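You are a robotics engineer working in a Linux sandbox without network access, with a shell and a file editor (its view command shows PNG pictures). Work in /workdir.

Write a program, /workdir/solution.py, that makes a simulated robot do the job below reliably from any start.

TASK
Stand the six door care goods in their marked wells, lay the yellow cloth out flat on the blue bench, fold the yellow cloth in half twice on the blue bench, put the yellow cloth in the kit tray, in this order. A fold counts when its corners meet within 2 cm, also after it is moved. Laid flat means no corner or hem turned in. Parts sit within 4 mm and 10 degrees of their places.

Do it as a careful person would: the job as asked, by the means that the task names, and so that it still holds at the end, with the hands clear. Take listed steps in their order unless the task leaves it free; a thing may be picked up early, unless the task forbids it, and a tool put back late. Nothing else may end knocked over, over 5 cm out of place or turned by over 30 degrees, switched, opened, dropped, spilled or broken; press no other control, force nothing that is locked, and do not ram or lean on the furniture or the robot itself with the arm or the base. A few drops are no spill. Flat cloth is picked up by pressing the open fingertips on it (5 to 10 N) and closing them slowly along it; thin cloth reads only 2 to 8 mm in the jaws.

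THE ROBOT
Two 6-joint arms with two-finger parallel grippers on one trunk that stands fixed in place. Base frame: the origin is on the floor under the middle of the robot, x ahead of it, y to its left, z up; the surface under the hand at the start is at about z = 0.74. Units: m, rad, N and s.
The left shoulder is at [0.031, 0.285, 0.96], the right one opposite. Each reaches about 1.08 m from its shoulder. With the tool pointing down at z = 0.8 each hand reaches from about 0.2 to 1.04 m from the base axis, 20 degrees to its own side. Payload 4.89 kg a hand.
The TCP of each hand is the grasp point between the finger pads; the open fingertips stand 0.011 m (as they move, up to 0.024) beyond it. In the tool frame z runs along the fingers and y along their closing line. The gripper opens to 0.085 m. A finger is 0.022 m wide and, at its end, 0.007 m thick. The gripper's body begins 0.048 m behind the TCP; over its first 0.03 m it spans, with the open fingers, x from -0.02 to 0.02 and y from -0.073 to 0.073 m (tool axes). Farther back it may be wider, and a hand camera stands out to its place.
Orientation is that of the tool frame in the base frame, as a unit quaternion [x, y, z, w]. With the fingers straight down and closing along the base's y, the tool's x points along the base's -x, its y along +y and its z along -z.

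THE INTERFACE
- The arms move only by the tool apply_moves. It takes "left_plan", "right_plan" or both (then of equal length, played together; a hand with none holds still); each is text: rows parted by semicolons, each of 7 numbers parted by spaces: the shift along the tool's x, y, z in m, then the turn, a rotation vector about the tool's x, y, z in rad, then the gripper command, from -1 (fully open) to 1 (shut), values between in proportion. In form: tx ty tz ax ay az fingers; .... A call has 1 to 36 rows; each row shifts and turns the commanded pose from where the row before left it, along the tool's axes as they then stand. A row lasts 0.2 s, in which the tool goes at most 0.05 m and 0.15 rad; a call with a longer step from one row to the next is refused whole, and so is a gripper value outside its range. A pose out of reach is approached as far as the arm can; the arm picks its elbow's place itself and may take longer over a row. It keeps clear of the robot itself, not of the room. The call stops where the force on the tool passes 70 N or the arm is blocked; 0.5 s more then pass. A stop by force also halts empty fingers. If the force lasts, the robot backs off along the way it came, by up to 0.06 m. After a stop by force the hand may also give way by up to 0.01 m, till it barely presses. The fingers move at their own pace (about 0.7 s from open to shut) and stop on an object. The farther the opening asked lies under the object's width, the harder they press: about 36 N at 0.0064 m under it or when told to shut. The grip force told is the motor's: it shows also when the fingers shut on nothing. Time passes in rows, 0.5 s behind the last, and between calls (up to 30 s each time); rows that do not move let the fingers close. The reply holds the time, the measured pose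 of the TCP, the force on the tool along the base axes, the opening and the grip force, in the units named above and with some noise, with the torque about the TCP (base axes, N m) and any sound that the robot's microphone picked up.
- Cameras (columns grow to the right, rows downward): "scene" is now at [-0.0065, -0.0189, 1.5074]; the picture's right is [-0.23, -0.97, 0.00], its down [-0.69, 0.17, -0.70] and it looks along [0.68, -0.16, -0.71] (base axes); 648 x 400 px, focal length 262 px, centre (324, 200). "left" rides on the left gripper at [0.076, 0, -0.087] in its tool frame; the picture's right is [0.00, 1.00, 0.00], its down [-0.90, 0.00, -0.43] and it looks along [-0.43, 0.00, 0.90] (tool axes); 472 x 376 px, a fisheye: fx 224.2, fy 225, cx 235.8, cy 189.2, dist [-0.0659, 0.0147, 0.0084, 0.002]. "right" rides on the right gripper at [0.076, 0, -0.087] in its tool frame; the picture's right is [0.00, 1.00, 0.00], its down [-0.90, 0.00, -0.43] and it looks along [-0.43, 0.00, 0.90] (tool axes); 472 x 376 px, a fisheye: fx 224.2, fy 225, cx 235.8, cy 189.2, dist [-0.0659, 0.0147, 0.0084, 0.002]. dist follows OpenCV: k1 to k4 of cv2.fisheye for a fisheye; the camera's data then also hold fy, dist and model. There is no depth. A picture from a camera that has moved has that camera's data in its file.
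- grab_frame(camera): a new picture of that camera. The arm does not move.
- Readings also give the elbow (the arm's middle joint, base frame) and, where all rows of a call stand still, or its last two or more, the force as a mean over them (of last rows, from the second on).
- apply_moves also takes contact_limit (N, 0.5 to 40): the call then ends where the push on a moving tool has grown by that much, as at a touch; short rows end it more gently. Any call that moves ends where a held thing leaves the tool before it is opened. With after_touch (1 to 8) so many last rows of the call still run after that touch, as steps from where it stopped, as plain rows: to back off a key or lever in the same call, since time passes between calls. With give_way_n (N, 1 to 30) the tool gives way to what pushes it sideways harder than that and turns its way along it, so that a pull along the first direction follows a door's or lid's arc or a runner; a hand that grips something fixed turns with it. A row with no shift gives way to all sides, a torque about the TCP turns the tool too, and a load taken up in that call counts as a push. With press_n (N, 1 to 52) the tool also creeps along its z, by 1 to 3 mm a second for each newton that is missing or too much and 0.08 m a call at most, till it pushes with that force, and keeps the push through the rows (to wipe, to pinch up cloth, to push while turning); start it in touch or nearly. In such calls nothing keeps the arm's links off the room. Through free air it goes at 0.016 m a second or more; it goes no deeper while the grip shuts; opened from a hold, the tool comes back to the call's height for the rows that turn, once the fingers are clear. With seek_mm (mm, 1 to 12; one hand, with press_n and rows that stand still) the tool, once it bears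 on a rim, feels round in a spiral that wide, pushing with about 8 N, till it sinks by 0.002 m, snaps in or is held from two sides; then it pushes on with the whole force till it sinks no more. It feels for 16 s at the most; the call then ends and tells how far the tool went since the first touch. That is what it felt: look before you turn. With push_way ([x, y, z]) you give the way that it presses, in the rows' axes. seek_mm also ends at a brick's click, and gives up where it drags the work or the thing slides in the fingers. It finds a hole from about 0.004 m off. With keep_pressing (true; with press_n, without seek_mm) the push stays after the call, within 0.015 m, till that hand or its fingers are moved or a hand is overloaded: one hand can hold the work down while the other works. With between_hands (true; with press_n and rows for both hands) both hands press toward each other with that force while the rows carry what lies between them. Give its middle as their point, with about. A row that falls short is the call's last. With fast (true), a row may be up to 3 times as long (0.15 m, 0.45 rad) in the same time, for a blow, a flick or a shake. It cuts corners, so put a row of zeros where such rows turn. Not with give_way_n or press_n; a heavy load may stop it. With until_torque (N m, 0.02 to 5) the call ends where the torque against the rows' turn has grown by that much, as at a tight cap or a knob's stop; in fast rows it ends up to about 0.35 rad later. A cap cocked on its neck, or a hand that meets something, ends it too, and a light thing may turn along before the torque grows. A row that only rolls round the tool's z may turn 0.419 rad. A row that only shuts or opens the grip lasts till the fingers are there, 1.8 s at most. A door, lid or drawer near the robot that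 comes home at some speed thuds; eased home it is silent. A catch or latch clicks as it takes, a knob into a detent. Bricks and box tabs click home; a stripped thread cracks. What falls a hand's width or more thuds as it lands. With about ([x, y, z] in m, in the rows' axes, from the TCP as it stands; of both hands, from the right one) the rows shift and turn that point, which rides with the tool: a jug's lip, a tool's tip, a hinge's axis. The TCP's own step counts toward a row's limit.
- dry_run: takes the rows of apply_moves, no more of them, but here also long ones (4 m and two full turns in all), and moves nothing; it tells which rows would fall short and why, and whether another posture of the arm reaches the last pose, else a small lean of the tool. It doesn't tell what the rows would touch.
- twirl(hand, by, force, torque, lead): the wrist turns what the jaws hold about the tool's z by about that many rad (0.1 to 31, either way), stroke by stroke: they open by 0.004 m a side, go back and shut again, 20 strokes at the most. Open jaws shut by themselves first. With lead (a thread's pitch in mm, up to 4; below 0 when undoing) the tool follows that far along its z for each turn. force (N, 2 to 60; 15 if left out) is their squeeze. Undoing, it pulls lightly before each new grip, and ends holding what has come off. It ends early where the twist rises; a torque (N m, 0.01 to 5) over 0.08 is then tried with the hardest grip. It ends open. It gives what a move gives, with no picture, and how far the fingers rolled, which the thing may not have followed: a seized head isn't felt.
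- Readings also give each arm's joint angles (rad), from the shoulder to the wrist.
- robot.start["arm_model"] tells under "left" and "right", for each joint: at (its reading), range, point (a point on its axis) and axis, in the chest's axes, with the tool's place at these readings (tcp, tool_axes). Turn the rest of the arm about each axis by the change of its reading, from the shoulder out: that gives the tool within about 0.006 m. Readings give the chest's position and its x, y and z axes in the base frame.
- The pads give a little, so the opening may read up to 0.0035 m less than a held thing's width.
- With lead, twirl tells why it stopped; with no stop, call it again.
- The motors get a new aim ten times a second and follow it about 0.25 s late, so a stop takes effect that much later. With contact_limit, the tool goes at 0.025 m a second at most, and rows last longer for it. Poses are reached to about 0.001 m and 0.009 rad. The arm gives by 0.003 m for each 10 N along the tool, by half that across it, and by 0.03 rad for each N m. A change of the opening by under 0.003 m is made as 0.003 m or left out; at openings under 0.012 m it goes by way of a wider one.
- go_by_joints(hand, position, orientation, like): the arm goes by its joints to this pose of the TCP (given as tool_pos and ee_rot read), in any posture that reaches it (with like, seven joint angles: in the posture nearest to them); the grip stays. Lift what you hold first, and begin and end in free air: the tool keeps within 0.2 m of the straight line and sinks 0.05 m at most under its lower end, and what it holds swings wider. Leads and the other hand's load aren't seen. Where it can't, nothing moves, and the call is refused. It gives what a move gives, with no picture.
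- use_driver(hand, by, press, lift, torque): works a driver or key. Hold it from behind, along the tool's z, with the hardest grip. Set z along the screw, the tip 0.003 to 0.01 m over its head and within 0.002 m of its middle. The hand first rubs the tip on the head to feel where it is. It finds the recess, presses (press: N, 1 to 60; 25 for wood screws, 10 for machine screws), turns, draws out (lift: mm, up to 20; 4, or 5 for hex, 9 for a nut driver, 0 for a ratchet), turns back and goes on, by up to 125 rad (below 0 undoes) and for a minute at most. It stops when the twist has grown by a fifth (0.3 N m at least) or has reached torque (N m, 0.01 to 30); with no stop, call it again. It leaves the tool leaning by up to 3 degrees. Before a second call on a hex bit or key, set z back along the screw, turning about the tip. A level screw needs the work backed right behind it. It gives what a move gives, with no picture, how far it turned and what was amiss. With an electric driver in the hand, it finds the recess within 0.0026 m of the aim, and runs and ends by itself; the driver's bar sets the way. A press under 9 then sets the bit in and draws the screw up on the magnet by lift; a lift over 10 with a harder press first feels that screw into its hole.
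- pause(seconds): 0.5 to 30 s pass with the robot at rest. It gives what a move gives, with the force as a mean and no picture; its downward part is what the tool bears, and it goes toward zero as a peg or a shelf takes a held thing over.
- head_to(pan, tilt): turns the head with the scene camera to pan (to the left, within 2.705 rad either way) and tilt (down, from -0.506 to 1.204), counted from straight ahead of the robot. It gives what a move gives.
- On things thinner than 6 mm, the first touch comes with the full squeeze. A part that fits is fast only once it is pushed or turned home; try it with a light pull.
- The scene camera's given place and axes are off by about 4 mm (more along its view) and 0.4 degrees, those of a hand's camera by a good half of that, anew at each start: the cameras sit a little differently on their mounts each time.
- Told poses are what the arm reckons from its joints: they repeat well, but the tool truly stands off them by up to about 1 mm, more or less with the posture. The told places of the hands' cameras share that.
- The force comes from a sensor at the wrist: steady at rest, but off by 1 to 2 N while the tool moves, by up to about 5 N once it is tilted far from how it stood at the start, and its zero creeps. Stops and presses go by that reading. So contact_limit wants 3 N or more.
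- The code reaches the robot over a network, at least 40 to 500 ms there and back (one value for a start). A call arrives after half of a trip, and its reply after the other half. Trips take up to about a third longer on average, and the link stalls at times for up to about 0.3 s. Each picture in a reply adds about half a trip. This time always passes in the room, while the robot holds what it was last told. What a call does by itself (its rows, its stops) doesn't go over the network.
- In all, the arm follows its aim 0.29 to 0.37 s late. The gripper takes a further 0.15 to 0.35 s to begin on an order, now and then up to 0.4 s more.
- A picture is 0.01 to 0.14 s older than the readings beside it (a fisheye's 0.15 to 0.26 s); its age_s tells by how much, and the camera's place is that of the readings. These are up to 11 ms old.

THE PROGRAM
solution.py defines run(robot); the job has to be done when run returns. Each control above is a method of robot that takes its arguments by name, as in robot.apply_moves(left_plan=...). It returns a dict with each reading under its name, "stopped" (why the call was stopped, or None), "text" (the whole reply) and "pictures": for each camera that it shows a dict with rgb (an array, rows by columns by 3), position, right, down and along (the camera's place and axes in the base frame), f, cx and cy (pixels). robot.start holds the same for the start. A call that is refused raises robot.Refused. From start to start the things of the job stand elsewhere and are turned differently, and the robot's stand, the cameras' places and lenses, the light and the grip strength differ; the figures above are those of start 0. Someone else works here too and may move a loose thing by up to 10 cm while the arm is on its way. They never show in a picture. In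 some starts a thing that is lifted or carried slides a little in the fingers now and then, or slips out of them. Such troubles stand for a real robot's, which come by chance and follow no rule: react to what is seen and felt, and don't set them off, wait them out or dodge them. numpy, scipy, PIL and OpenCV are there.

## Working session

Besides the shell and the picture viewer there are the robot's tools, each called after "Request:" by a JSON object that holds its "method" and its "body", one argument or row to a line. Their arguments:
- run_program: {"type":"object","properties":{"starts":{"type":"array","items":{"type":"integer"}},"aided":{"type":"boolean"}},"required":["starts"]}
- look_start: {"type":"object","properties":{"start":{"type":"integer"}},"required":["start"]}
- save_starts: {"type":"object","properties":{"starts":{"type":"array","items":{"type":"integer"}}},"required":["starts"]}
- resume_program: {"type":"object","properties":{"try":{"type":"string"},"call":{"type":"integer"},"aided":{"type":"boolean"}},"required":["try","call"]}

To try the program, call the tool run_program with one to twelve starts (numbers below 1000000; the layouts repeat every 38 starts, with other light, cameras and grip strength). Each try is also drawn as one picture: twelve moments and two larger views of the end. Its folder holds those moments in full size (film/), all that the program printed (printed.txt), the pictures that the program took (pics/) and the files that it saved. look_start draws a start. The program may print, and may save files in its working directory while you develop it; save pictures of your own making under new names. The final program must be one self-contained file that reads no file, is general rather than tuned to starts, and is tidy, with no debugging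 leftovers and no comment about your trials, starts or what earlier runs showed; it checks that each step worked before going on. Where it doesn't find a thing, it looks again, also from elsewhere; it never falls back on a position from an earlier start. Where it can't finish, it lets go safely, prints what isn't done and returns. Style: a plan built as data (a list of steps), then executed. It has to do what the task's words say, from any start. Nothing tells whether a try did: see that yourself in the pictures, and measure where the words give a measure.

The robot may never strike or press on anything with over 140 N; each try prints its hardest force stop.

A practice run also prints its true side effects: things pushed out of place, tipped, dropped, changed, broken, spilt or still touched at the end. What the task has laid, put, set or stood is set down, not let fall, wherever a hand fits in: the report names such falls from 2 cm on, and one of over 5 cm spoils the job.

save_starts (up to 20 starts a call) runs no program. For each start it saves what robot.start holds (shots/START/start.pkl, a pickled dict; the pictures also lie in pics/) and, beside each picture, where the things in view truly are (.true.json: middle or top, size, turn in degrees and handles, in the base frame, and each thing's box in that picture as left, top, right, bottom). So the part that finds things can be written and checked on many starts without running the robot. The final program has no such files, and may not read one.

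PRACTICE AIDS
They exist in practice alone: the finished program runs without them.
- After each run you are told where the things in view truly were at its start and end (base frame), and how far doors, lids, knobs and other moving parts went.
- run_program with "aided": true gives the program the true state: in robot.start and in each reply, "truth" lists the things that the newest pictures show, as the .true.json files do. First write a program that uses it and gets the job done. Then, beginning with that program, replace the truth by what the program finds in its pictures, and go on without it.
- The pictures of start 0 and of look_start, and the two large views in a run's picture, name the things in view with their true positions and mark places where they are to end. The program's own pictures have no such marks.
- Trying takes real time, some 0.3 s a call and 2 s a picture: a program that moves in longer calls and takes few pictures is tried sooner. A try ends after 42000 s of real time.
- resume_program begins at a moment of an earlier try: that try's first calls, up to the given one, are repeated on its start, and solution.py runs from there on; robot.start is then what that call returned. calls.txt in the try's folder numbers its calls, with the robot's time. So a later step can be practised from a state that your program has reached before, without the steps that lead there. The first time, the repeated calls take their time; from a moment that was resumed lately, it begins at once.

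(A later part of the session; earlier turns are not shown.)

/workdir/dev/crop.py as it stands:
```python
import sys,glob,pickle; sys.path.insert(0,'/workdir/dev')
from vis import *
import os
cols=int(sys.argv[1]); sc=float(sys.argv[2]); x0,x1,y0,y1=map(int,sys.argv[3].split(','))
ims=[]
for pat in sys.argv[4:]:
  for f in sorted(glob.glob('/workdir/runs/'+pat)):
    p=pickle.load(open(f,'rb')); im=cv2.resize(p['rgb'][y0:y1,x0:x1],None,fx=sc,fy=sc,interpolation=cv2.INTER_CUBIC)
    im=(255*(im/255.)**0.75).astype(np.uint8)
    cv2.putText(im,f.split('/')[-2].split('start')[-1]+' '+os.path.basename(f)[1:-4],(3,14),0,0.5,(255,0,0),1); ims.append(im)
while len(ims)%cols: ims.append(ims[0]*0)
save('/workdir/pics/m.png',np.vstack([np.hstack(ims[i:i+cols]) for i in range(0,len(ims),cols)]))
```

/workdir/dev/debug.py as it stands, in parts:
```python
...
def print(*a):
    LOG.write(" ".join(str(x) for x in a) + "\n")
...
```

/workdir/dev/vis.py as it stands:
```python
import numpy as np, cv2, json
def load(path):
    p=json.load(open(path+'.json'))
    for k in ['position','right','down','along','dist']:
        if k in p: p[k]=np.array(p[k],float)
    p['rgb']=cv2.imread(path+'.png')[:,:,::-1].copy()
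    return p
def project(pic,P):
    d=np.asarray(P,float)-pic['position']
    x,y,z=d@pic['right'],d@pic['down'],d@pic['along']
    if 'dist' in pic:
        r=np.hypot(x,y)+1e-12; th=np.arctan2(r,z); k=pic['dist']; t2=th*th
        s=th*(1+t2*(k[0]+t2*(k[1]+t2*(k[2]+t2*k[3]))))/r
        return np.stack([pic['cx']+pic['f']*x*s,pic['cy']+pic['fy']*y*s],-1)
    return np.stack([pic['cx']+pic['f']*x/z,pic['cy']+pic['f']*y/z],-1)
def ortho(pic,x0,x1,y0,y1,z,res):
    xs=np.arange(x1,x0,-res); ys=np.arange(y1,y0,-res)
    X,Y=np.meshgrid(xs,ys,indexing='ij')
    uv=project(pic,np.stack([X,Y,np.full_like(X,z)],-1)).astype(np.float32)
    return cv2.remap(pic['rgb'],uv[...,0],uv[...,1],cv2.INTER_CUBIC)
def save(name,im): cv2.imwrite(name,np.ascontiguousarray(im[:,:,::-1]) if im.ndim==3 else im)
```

```bash
cd /workdir && for s in 2 4 5 8 10 12 21 31 34 36; do echo "-- $s"; sed -n '/== fold1t/,$p' runs/019_start$s/log.txt | grep -E "^(CLOTH|BELOW|BITES|OUTLINE)" | grep -v "fold2p" | awk '!/^CLOTH gf2/ || !seen++' | sed 's/np.float64//g; s/, / /g; s/ due.*//; s/ ((.*//; s/blunt.*corners//; s/0\././g' | cut -c1-150; done
```

```text
-- 2
CLOTH fold1t [[.578 -.119 .738] [.865 -.118 .742] [.871 -.126 .741] [.577 -.127 .735]] .754 .53
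OUTLINE area .532 len [.2963 .1516 .2955 .1523]  [[.576 .023] [.872 .023] [.872 -.129] [.576 -.129]]
BITES [.012 .012]
CLOTH gbit [[.583 -.117 .759] [.865 -.118 .742] [.871 -.126 .741] [.582 -.125 .76]] .763 .52
CLOTH gf2 [[.645 -.154 .805] [.591 -.14 .741] [.593 -.164 .741] [.643 -.161 .805]] .808 .29
BELOW [ .598  -.0079]
BELOW [ .594  -.1611]
CLOTH fold2 [[.599 -.149 .744] [.591 -.14 .741] [.593 -.164 .741] [.595 -.157 .742]] .763 .27
OUTLINE area .28 len [.1498 .1568 .1508 .1589]  [[.601 -.006] [.751 -.008] [.742 -.165] [.592 -.165]]
OUTLINE area .282 len [.1511 .1572 .1507 .1589]  [[.591 -.006] [.742 -.009] [.732 -.166] [.581 -.165]]
OUTLINE area .28 len [.1486 .1565 .1526 .1588]  [[.578 -.011] [.727 -.009] [.724 -.165] [.572 -.169]]
BITES [.01   .0162]
CLOTH gbit [[.584 -.151 .76] [.579 -.142 .761] [.579 -.166 .761] [.581 -.158 .761]] .765 .26
CLOTH end [[.69 -.394 .75] [.676 -.381 .747] [.676 -.405 .747] [.681 -.398 .748]] .767 .28
OUTLINE area .263 len [.1438 .1565 .1456 .1497]  [[.682 -.258] [.826 -.253] [.826 -.409] [.68 -.408]]
-- 4
CLOTH fold1t [[.573 -.126 .74] [.573 -.115 .744] [.865 -.124 .742] [.869 -.126 .741]] .754 .52
OUTLINE area .533 len [.3024 .1495 .2983 .1503]  [[.574 .024] [.876 .021] [.873 -.128] [.575 -.127]]
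BITES [.0142 .0131]
CLOTH gbit [[.588 -.123 .758] [.589 -.109 .758] [.865 -.124 .742] [.869 -.126 .741]] .765 .5
CLOTH gf2 [[.647 -.163 .803] [.649 -.149 .802] [.586 -.154 .741] [.587 -.153 .744]] .808 .28
BELOW [ .596  -.0119]
BELOW [ .586  -.1521]
CLOTH fold2 [[.592 -.154 .744] [.597 -.144 .749] [.586 -.154 .741] [.587 -.153 .743]] .754 .26
OUTLINE area .273 len [.1545 .1504 .1521 .1488]  [[.592 -.007] [.746 -.01] [.741 -.16] [.589 -.156]]
OUTLINE area .271 len [.1529 .1501 .1513 .1494]  [[.589 -.007] [.742 -.01] [.738 -.16] [.586 -.156]]
OUTLINE area .269 len [.1509 .1486 .1511 .1501]  [[.578 -.009] [.729 -.01] [.727 -.159] [.576 -.159]]
BITES [.0102 .0123]
CLOTH gbit [[.586 -.156 .759] [.591 -.144 .757] [.584 -.156 .759] [.584 -.153 .76]] .764 .26
CLOTH end [[.686 -.401 .75] [.694 -.393 .756] [.68 -.4 .747] [.681 -.398 .749]] .761 .26
OUTLINE area .248 len [.1444 .1454 .1428 .143 ]  [[.683 -.26] [.828 -.26] [.829 -.405] [.687 -.403]]
-- 5
CLOTH fold1t [[.574 -.12 .741] [.863 -.121 .742] [.87 -.128 .741] [.574 -.128 .739]] .753 .52
OUTLINE area .514 len [.2929 .1493 .2931 .1464]  [[.574 .02] [.867 .021] [.867 -.128] [.574 -.126]]
BITES [.0139 .0141]
CLOTH gbit [[.582 -.119 .761] [.863 -.121 .742] [.87 -.128 .741] [.582 -.126 .761]] .765 .51
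CLOTH gf2 [[.642 -.155 .807] [.592 -.154 .744] [.592 -.157 .745] [.642 -.162 .807]] .812 .27
BELOW [ .599  -.0158]
BELOW [ .598  -.1522]
CLOTH fold2 [[.598 -.152 .744] [.592 -.154 .741] [.592 -.158 .742] [.597 -.157 .743]] .754 .27
OUTLINE area .256 len [.1464 .1477 .1482 .145 ]  [[.598 -.011] [.744 -.013] [.74 -.16] [.591 -.156]]
OUTLINE area .255 len [.1455 .1462 .1484 .1462]  [[.58 -.014] [.726 -.014] [.726 -.16] [.578 -.16]]
BITES [.0076 .0104]
CLOTH gbit [[.589 -.153 .758] [.59 -.156 .757] [.588 -.159 .757] [.588 -.157 .758]] .762 .26
CLOTH end [[.69 -.399 .751] [.684 -.401 .748] [.684 -.402 .749] [.687 -.402 .75]] .761 .26
OUTLINE area .236 len [.1413 .1434 .1378 .1402]  [[.697 -.263] [.838 -.27] [.828 -.413] [.691 -.403]]
-- 8
CLOTH fold1t [[.573 -.123 .734] [.86 -.121 .742] [.869 -.121 .741] [.575 -.128 .733]] .748 .51
OUTLINE area .516 len [.2921 .1483 .2996 .1473]  [[.574 .019] [.866 .026] [.87 -.122] [.57 -.129]]
BITES [.0138 .0178]
CLOTH gbit [[.578 -.123 .763] [.86 -.121 .742] [.869 -.121 .741] [.581 -.127 .761]] .767 .51
CLOTH gf2 [[.637 -.159 .81] [.604 -.171 .742] [.601 -.174 .743] [.64 -.163 .808]] .814 .27
BELOW [ .599  -.0284]
BELOW [ .601  -.1696]
CLOTH fold2 [[.606 -.171 .744] [.604 -.171 .741] [.601 -.173 .741] [.605 -.172 .743]] .755 .26
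OUTLINE area .269 len [.151  .1513 .1527 .1464]  [[.598 -.027] [.749 -.016] [.754 -.168] [.601 -.173]]
OUTLINE area .268 len [.1507 .1524 .152  .146 ]  [[.585 -.026] [.735 -.016] [.739 -.168] [.587 -.172]]
OUTLINE area .267 len [.15   .152  .1504 .1472]  [[.575 -.024] [.725 -.016] [.725 -.168] [.575 -.171]]
BITES [.013 .013]
CLOTH gbit [[.585 -.166 .759] [.586 -.166 .757] [.583 -.169 .759] [.585 -.167 .759]] .765 .26
CLOTH end [[.686 -.4 .75] [.683 -.4 .747] [.68 -.401 .748] [.686 -.4 .749]] .761 .27
OUTLINE area .243 len [.1437 .1448 .14   .142 ]  [[.686 -.262] [.829 -.259] [.828 -.404] [.688 -.404]]
-- 10
CLOTH fold1t [[.573 -.119 .733] [.862 -.122 .742] [.867 -.129 .741] [.575 -.127 .733]] .753 .52
OUTLINE area .527 len [.3005 .1493 .2935 .151 ]  [[.57 .021] [.871 .018] [.868 -.131] [.575 -.13]]
BITES [.0176 .0135]
CLOTH gbit [[.576 -.114 .763] [.862 -.122 .742] [.867 -.129 .741] [.578 -.123 .762]] .764 .51
CLOTH gf2 [[.637 -.149 .809] [.599 -.164 .742] [.598 -.166 .743] [.639 -.158 .807]] .816 .27
BELOW [ .604  -.0235]
BELOW [ .599  -.1635]
CLOTH fold2 [[.6 -.16 .744] [.593 -.162 .741] [.592 -.165 .742] [.598 -.163 .743]] .753 .27
OUTLINE area .267 len [.1507 .1505 .1494 .1478]  [[.599 -.019] [.749 -.022] [.745 -.172] [.595 -.167]]
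OUTLINE area .267 len [.1514 .15   .1505 .1477]  [[.585 -.02] [.736 -.023] [.732 -.173] [.581 -.168]]
OUTLINE area .267 len [.1502 .1503 .1507 .1477]  [[.576 -.022] [.727 -.022] [.724 -.172] [.574 -.169]]
BITES [.0116 .0144]
CLOTH gbit [[.585 -.161 .759] [.581 -.163 .759] [.579 -.165 .761] [.584 -.164 .759]] .761 .26
CLOTH end [[.687 -.397 .75] [.676 -.397 .747] [.675 -.398 .748] [.684 -.398 .749]] .761 .26
OUTLINE area .246 len [.1454 .1458 .1401 .1423]  [[.685 -.263] [.83 -.268] [.823 -.414] [.684 -.405]]
-- 12
CLOTH fold1t [[.573 -.111 .736] [.859 -.122 .746] [.868 -.129 .741] [.574 -.122 .734]] .753 .51
OUTLINE area .525 len [.2996 .1496 .2929 .1499]  [[.576 .024] [.876 .017] [.869 -.132] [.576 -.126]]
BITES [.012 .012]
CLOTH gbit [[.576 -.107 .763] [.859 -.122 .745] [.868 -.129 .741] [.577 -.118 .763]] .765 .51
CLOTH gf2 [[.636 -.147 .809] [.603 -.163 .741] [.603 -.167 .746] [.638 -.158 .808]] .812 .27
BELOW [ .606 -.029]
BELOW [ .605 -.162]
CLOTH fold2 [[.604 -.16 .744] [.6 -.163 .741] [.599 -.167 .742] [.601 -.166 .743]] .753 .27
OUTLINE area .264 len [.151  .1508 .1466 .1469]  [[.604 -.023] [.755 -.021] [.751 -.171] [.604 -.17]]
OUTLINE area .264 len [.1501 .1503 .1475 .1475]  [[.588 -.02] [.738 -.023] [.73 -.173] [.583 -.167]]
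OUTLINE area .262 len [.1475 .1502 .1481 .1477]  [[.579 -.02] [.727 -.023] [.721 -.173] [.573 -.168]]
BITES [.0088 .0153]
CLOTH gbit [[.581 -.157 .761] [.579 -.159 .76] [.577 -.163 .762] [.578 -.162 .762]] .765 .26
CLOTH end [[.683 -.391 .751] [.674 -.394 .747] [.674 -.396 .75] [.679 -.396 .75]] .76 .26
OUTLINE area .241 len [.143  .1464 .139  .1398]  [[.682 -.262] [.825 -.263] [.821 -.41] [.682 -.402]]
-- 21
CLOTH fold1t [[.579 -.119 .74] [.859 -.105 .749] [.871 -.126 .741] [.577 -.122 .738]] .752 .52
OUTLINE area .52 len [.2989 .1488 .2917 .1485]  [[.574 .025] [.873 .023] [.866 -.126] [.574 -.123]]
BITES [.014 .014]
CLOTH gbit [[.584 -.117 .76] [.859 -.105 .749] [.871 -.126 .741] [.582 -.119 .76]] .761 .5
CLOTH gf2 [[.643 -.159 .805] [.591 -.164 .741] [.593 -.172 .746] [.641 -.16 .805]] .806 .28
BELOW [ .588  -.0407]
BELOW [ .595  -.1673]
CLOTH fold2 [[.601 -.173 .743] [.59 -.166 .741] [.592 -.171 .741] [.598 -.174 .742]] .755 .27
OUTLINE area .267 len [.1482 .1478 .1536 .151 ]  [[.586 -.025] [.734 -.019] [.739 -.167] [.586 -.176]]
OUTLINE area .265 len [.1467 .1474 .1531 .1507]  [[.578 -.026] [.725 -.019] [.733 -.167] [.581 -.177]]
CLOTH gfail [[.595 -.173 .743] [.584 -.166 .74] [.586 -.171 .742] [.592 -.174 .742]] .759 .27
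-- 31
CLOTH fold1t [[.568 -.115 .731] [.857 -.125 .742] [.862 -.129 .741] [.571 -.125 .729]] .751 .53
OUTLINE area .518 len [.2959 .1482 .2936 .1486]  [[.572 .017] [.868 .013] [.867 -.135] [.574 -.132]]
BITES [.0157 .0143]
CLOTH gbit [[.573 -.11 .765] [.857 -.125 .742] [.862 -.129 .741] [.576 -.12 .763]] .768 .51
CLOTH gf2 [[.634 -.144 .812] [.61 -.173 .743] [.607 -.173 .744] [.636 -.153 .81]] .82 .27
BELOW [ .601  -.0277]
BELOW [ .61   -.1733]
CLOTH fold2 [[.604 -.164 .746] [.61 -.173 .741] [.607 -.173 .742] [.605 -.168 .744]] .756 .26
OUTLINE area .278 len [.1526 .1502 .1581 .1514]  [[.603 -.026] [.755 -.018] [.765 -.168] [.607 -.178]]
OUTLINE area .275 len [.1512 .1504 .1555 .1507]  [[.599 -.026] [.75 -.017] [.758 -.168] [.603 -.177]]
OUTLINE area .275 len [.1519 .1497 .1546 .1511]  [[.573 -.021] [.725 -.019] [.728 -.168] [.573 -.172]]
BITES [.015 .015]
CLOTH gbit [[.579 -.156 .762] [.586 -.165 .758] [.582 -.165 .76] [.579 -.159 .762]] .764 .25
CLOTH end [[.681 -.39 .754] [.682 -.399 .747] [.681 -.397 .748] [.681 -.392 .749]] .761 .26
OUTLINE area .251 len [.145  .1442 .1437 .1473]  [[.684 -.259] [.829 -.26] [.829 -.405] [.685 -.407]]
-- 34
CLOTH fold1t [[.573 -.118 .74] [.864 -.122 .742] [.872 -.13 .741] [.577 -.128 .738]] .753 .53
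OUTLINE area .529 len [.2995 .1503 .2964 .1497]  [[.578 .022] [.877 .022] [.872 -.128] [.575 -.128]]
BITES [.0104 .0126]
CLOTH gbit [[.579 -.118 .763] [.864 -.122 .742] [.872 -.13 .741] [.584 -.125 .76]] .764 .51
CLOTH gf2 [[.639 -.155 .809] [.603 -.18 .744] [.599 -.181 .746] [.644 -.162 .806]] .812 .28
BELOW [ .588  -.0361]
BELOW [ .6    -.1759]
CLOTH fold2 [[.598 -.176 .743] [.603 -.18 .741] [.599 -.181 .742] [.602 -.181 .743]] .76 .26
OUTLINE area .27 len [.1532 .1505 .1507 .1477]  [[.589 -.034] [.741 -.018] [.755 -.168] [.605 -.181]]
OUTLINE area .269 len [.1545 .1504 .1479 .1474]  [[.588 -.034] [.742 -.018] [.751 -.168] [.604 -.181]]
OUTLINE area .268 len [.1533 .1509 .1479 .1481]  [[.572 -.023] [.725 -.018] [.722 -.169] [.574 -.171]]
BITES [.0164 .0144]
CLOTH gbit [[.577 -.166 .763] [.584 -.169 .758] [.578 -.169 .762] [.581 -.169 .761]] .769 .25
CLOTH end [[.682 -.399 .749] [.682 -.402 .747] [.678 -.4 .747] [.683 -.4 .748]] .764 .26
OUTLINE area .244 len [.1454 .1451 .1384 .1423]  [[.684 -.261] [.829 -.261] [.826 -.406] [.687 -.403]]
-- 36
CLOTH fold1t [[.576 -.122 .737] [.579 -.114 .74] [.868 -.119 .746] [.868 -.127 .741]] .754 .52
OUTLINE area .534 len [.3014 .152  .2942 .151 ]  [[.579 .028] [.88 .023] [.873 -.128] [.579 -.123]]
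BITES [.009  .0089]
CLOTH gbit [[.585 -.119 .759] [.587 -.11 .758] [.868 -.119 .746] [.868 -.127 .741]] .761 .5
CLOTH gf2 [[.644 -.162 .803] [.647 -.152 .802] [.592 -.157 .741] [.594 -.158 .744]] .806 .3
BELOW [ .597  -.0205]
BELOW [ .594  -.1535]
CLOTH fold2 [[.595 -.16 .744] [.599 -.152 .745] [.592 -.157 .741] [.594 -.158 .743]] .754 .27
OUTLINE area .267 len [.1492 .1486 .1514 .1503]  [[.598 -.011] [.747 -.012] [.747 -.161] [.595 -.161]]
OUTLINE area .266 len [.1498 .1488 .1493 .1496]  [[.587 -.011] [.737 -.012] [.736 -.161] [.587 -.161]]
OUTLINE area .263 len [.1474 .1491 .1494 .1504]  [[.575 -.013] [.722 -.011] [.725 -.16] [.575 -.163]]
BITES [.0131 .0128]
CLOTH gbit [[.582 -.161 .76] [.584 -.153 .76] [.581 -.159 .759] [.58 -.158 .76]] .765 .25
CLOTH end [[.683 -.402 .749] [.689 -.398 .75] [.679 -.402 .747] [.678 -.401 .749]] .76 .26
OUTLINE area .246 len [.1438 .1449 .1419 .1435]  [[.68 -.263] [.823 -.26] [.828 -.405] [.686 -.406]]
```

```bash
cd /workdir && python dev/crop.py 6 0.75 60,420,0,300 '019_start2/d*_fold2_*' '019_start4/d*_fold2_*' '019_start5/d*_fold2_*' '019_start21/d*_fold2_*' '019_start31/d*_fold2_*' '019_start36/d*_fold2_*' '019_start2/d*_end_*' '019_start4/d*_end_*' '019_start5/d*_end_*' '019_start21/d*_fold2p_*' '019_start31/d*_end_*' '019_start36/d*_end_*' '019_start13/d*_r2_*' '019_start21/d*_r2_*' '019_start27/d*_r2_*' '019_start13/d*_fold1_*' '019_start21/d*_fold1_*' '019_start27/d*_fold1_*'
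```

```text
(no output)
```

View /workdir/pics/m.png

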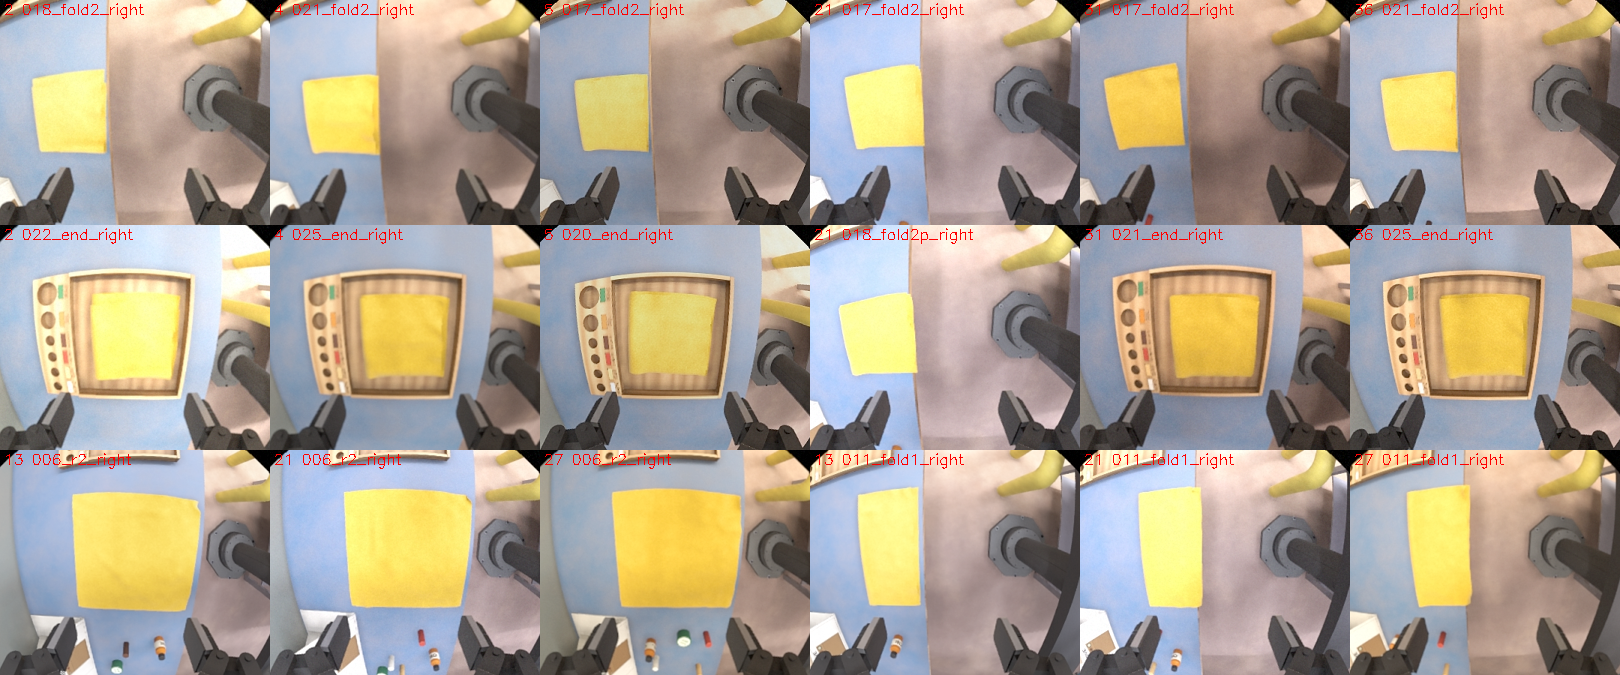

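```bash
cd /workdir && cat > /tmp/cmp.py <<'E'
import re,glob,numpy as np
np.set_printoptions(precision=1,suppress=True,linewidth=220)
E1=[];E2=[];E3=[]
ac=lambda v:np.array([-v[1],v[0]]); un=lambda v:v/np.linalg.norm(v)
for d in sorted(glob.glob('runs/01[89]_start*'),key=lambda d:(d[5:8],int(d.split('start')[-1]))):
    L=open(d+'/log.txt').read().split('\n')
    if '== gf1' not in L: continue
    i=L.index('== gf1')
    T=np.array(eval(re.search(r'(\[\[.*\]\])',L[i-2])[1])); M=np.array(eval(re.search(r'corners (\[\[.*\]\])',L[i-1])[1]))
    bl=np.array(re.search(r'blunt \[(.*?)\]',L[i-1])[1].split(),float)
    o=[np.argmin(np.linalg.norm(T[:,:2]-m,axis=1)) for m in M]; T=T[o]
    g=lambda t:np.array(eval(re.search(r'(\[\[.*\]\])',next(l for l in L[i:] if l.startswith('CLOTH '+t)))[1]))[o]
    D=g('gdrag'); a,b,c,e=M
    half=un(a+b-c-e+ac(b+c-a-e))*.146; sq=[M.mean(0)+ac(half)+s*half for s in (1,-1)]
    far=[b+2*ac(half),c+2*ac(half)]
    mat=T[1:3,0]-.292
    E1.append((np.array(sq)[:,0]-mat)*1e3); E2.append((np.array(far)[:,0]-mat)*1e3); E3.append((M[[0,3],0]-mat)*1e3)
    if d[5:8]=='019': print(d[5:],'blunt',bl*1e3,'z',(T[:,2]-.741)*1e3,'len',(T[[1,2],0]-T[[0,3],0])*1e3,'sq',E1[-1],'far',E2[-1],'after',(D[1:3,0]-.868)*1e3,'shift err',((D[1:3,0]-T[1:3,0])-(0.576-np.array(sq)[:,0]))*1e3)
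for E in (E1,E2,E3): print(np.mean(E,0),np.std(E,0))
E
python /tmp/cmp.py; sed -n '/== gturn/,+9p' runs/019_start27/log.txt | cut -c1-190;  tail -22 runs/019_start21/log.txt | cut -c1-190
```

```text
019_start2 blunt [5.  3.3 0.8 4.8] z [0. 1. 0. 0.] len [294. 294.] sq [-0. -2.] far [ 3. -1.] after [2. 5.] shift err [2. 3.]
019_start4 blunt [7.6 0.5 1.7 4.1] z [8. 1. 4. 0.] len [288. 292.] sq [1.  1.5] far [2. 5.] after [2. 1.] shift err [3.  2.5]
019_start5 blunt [6.1 2.2 0.9 7.6] z [0. 0. 0. 1.] len [294. 293.] sq [-1.4 -2.5] far [-3.9 -1.9] after [3. 6.] shift err [1.6 3.5]
019_start8 blunt [3.4 2.  0.4 4.9] z [0. 0. 0. 5.] len [292. 294.] sq [ 1.2 -3.7] far [ 2. -1.] after [0. 4.] shift err [1.2 0.3]
019_start10 blunt [8.1 2.9 1.3 3.3] z [0. 0. 1. 0.] len [292. 295.] sq [-0.8 -2.7] far [ 1. -1.] after [2. 5.] shift err [1.2 2.3]
019_start12 blunt [9.6 4.5 0.3 3.6] z [0. 0. 0. 9.] len [291. 291.] sq [3.8 0.8] far [5. 1.] after [-1.  3.] shift err [2.8 3.8]
019_start13 blunt [8.4 3.2 0.7 9.2] z [0. 0. 0. 0.] len [292. 291.] sq [-0.1 -4.6] far [-1.7 -2.7] after [2. 9.] shift err [1.9 4.4]
019_start21 blunt [5.  3.8 0.2 9.9] z [ 0.  0.  0. 11.] len [295. 278.] sq [-2.6 -4.8] far [-1. -6.] after [2. 9.] shift err [-0.6  4.2]
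019_start27 blunt [5.7 2.  1.1 2.5] z [0. 0. 0. 7.] len [293. 293.] sq [-0.4 -4.1] far [ 0. -2.] after [1. 8.] shift err [0.6 3.9]
019_start31 blunt [3.7 4.3 0.6 4.8] z [5. 0. 0. 0.] len [292. 295.] sq [ 1.7 -2.7] far [4.1 1.1] after [0. 3.] shift err [1.7 0.3]
019_start34 blunt [3.8 1.9 0.  8.2] z [0. 0. 0. 0.] len [292. 293.] sq [ 0.8 -4.2] far [ 2.1 -0.9] after [2. 6.] shift err [2.8 1.8]
019_start36 blunt [8.  3.  0.  3.6] z [ 0.  0.  5. 10.] len [292. 289.] sq [1.3 1.7] far [4. 4.] after [ 1. -1.] shift err [2.3 0.7]
[ 0.5 -2.5] [1.9 2.1]
[ 1.3 -0.5] [2.6 2.6]
[-0.8 -4. ] [1.8 2. ]
== gturn
  t=154.2 l [0.5379 0.0318 0.749 ] e1.7 w=0.0479 g=0.1 F=[0.4, -0.1, -1.3] r [ 0.5394 -0.229   0.7485] e0.9 w=0.0493 g=0.1 F=[-1.1, 1.1, 0.5]   (13s)
  t=155.9 l [0.5796 0.03   0.7498] e1.1 w=0.0479 g=0.0 F=[-0.1, -0.7, -1.1] r [ 0.5788 -0.2288  0.7493] e0.3 w=0.0493 g=0.1 F=[-1.9, 1.7, 0.1]   (3s)
  t=157.7 l [0.5754 0.0305 0.7786] e0.6 w=0.0479 g=0.2 F=[-0.4, 0.1, -1.9] r [ 0.5749 -0.2292  0.7796] e0.6 w=0.0497 g=0.0 F=[-1.4, 1.9, -1.1]   (9s)
  t=159.9 l [0.5732 0.0301 0.7657] e0.7 w=0.0140 g=0.0 F=[0.7, -0.7, -0.9] r [ 0.5737 -0.2291  0.7648] e0.6 w=0.0140 g=0.0 F=[-0.9, 1.1, 0.5]   (15s)
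  t=162.1 l [0.5732 0.0301 0.7657] e0.0 w=0.0022 g=27.5 F=[0.3, -0.5, -0.9] r [ 0.5737 -0.2291  0.7648] e0.0 w=0.0011 g=28.0 F=[-0.7, 1.1, 0.4]   (17s)
BITES [0.0129 0.0119] (np.float64(0.5948594120861891), np.float64(-0.09939002880555252))
CLOTH gbit [[0.581, 0.041, 0.762], [0.597, -0.24, 0.756], [0.599, -0.242, 0.754], [0.581, 0.044, 0.762]] 0.763 0.5
  t=164.9 l [0.6718 0.0301 0.9532] e1.2 w=0.0022 g=27.6 F=[-0.1, -0.2, -0.6] r [ 0.6723 -0.2295  0.9536] e1.0 w=0.0011 g=28.2 F=[-0.1, 0.3, -0.8]   (25s)
  t=168.9 l [0.5904 0.038  0.9526] e0.5 w=0.0022 g=27.9 F=[-0.1, -0.3, -1.1] r [0.8482 0.0385 0.9506] e2.7 w=0.0011 g=28.2 F=[0.8, -0.2, -0.3]   (36s)
== fold2p
  t=231.1 r [ 0.7661 -0.0928  0.812 ] e0.5 w=0.0852 g=0.0 F=[0.3, 0.0, -0.1]   (9s)
  t=232.9 r [ 0.766  -0.0928  0.7516] e0.6 w=0.0852 g=0.0 F=[0.6, -0.3, 0.0]   (4s)
  t=234.7 r [ 0.7369 -0.093   0.7522] e0.9 w=0.0852 g=0.0 F=[2.0, 0.2, 0.2]   (8s)
  t=236.3 r [ 0.7582 -0.0927  0.8221] e0.5 w=0.0852 g=0.0 F=[0.6, -0.7, -0.5]   (7s)
  t=239.6 l [0.5994 0.1798 0.9599] e0.6 w=0.0504 g=0.0 F=[0.2, -0.4, 0.4] r [ 0.5288 -0.097   0.9391] e1.6 w=0.0852 g=0.0 F=[0.7, 0.0, -0.1]   (5s)
CLOTH fold2p [[0.595, -0.174, 0.743], [0.585, -0.167, 0.74], [0.586, -0.172, 0.742], [0.592, -0.175, 0.742]] 0.755 0.27
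OUTLINE area 0.265 len [0.1467 0.1474 0.1531 0.1507] blunt [0.0011 0.0006 0.0035 0.0065] waves [0.0032 0.0009 0.0009 0.0012] corners [[0.578, -0.026], [0.725, -0.019], [0.733, -0.167], [0.58
  t=243.5 r [ 0.6626 -0.428   0.7778] e1.6 w=0.0300 g=0.0 F=[0.1, 0.7, 0.3]   (9s)
  t=245.4 r [ 0.6627 -0.4271  0.778 ] e0.9 w=0.0072 g=34.4 F=[1.6, 0.6, 0.4]   (6s)
  t=248.3 r [ 0.6636 -0.3277  0.777 ] e0.7 w=0.0072 g=34.0 F=[1.1, -2.6, -0.3]   (7s)
  t=250.1 r [ 0.6636 -0.3277  0.777 ] e0.0 w=0.0296 g=0.1 F=[1.8, -1.3, -0.3]   (3s)
  t=251.7 r [ 0.6633 -0.3271  0.87  ] e0.2 w=0.0296 g=0.0 F=[1.5, -0.7, -0.6]   (2s)
== gstow
  t=255.3 l [ 0.5381 -0.04    0.7491] e1.1 w=0.0476 g=0.0 F=[1.3, -1.4, -2.3] r [ 0.537  -0.1628  0.7489] e0.2 w=0.0476 g=0.0 F=[0.3, 0.8, 0.5]   (5s)
  t=256.7 l [ 0.5768 -0.0401  0.7492] e0.2 w=0.0476 g=0.1 F=[1.1, -0.7, -2.7] r [ 0.5766 -0.1631  0.7488] e0.5 w=0.0476 g=0.2 F=[-0.2, 1.4, -1.0]   (2s)
  t=258.5 l [ 0.5742 -0.0404  0.7789] e0.8 w=0.0476 g=0.1 F=[0.9, -1.4, -3.0] r [ 0.5732 -0.1628  0.7793] e0.4 w=0.0476 g=0.0 F=[0.6, 0.3, -1.4]   (7s)
  t=260.7 l [ 0.571  -0.0392  0.7653] e0.6 w=0.0140 g=0.0 F=[0.7, -1.4, -2.4] r [ 0.5719 -0.1636  0.7646] e0.6 w=0.0136 g=0.1 F=[0.5, 0.8, -0.9]   (13s)
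  t=262.5 l [ 0.5709 -0.0392  0.7652] e0.1 w=0.0028 g=34.4 F=[0.7, -1.3, -1.8] r [ 0.5719 -0.1636  0.7646] e0.0 w=0.0000 g=27.2 F=[0.4, 0.8, -0.8]   (11s)
FAILED a hand has no cloth
== gfail
CLOTH gfail [[0.595, -0.173, 0.743], [0.584, -0.166, 0.74], [0.586, -0.171, 0.742], [0.592, -0.174, 0.742]] 0.759 0.27
```

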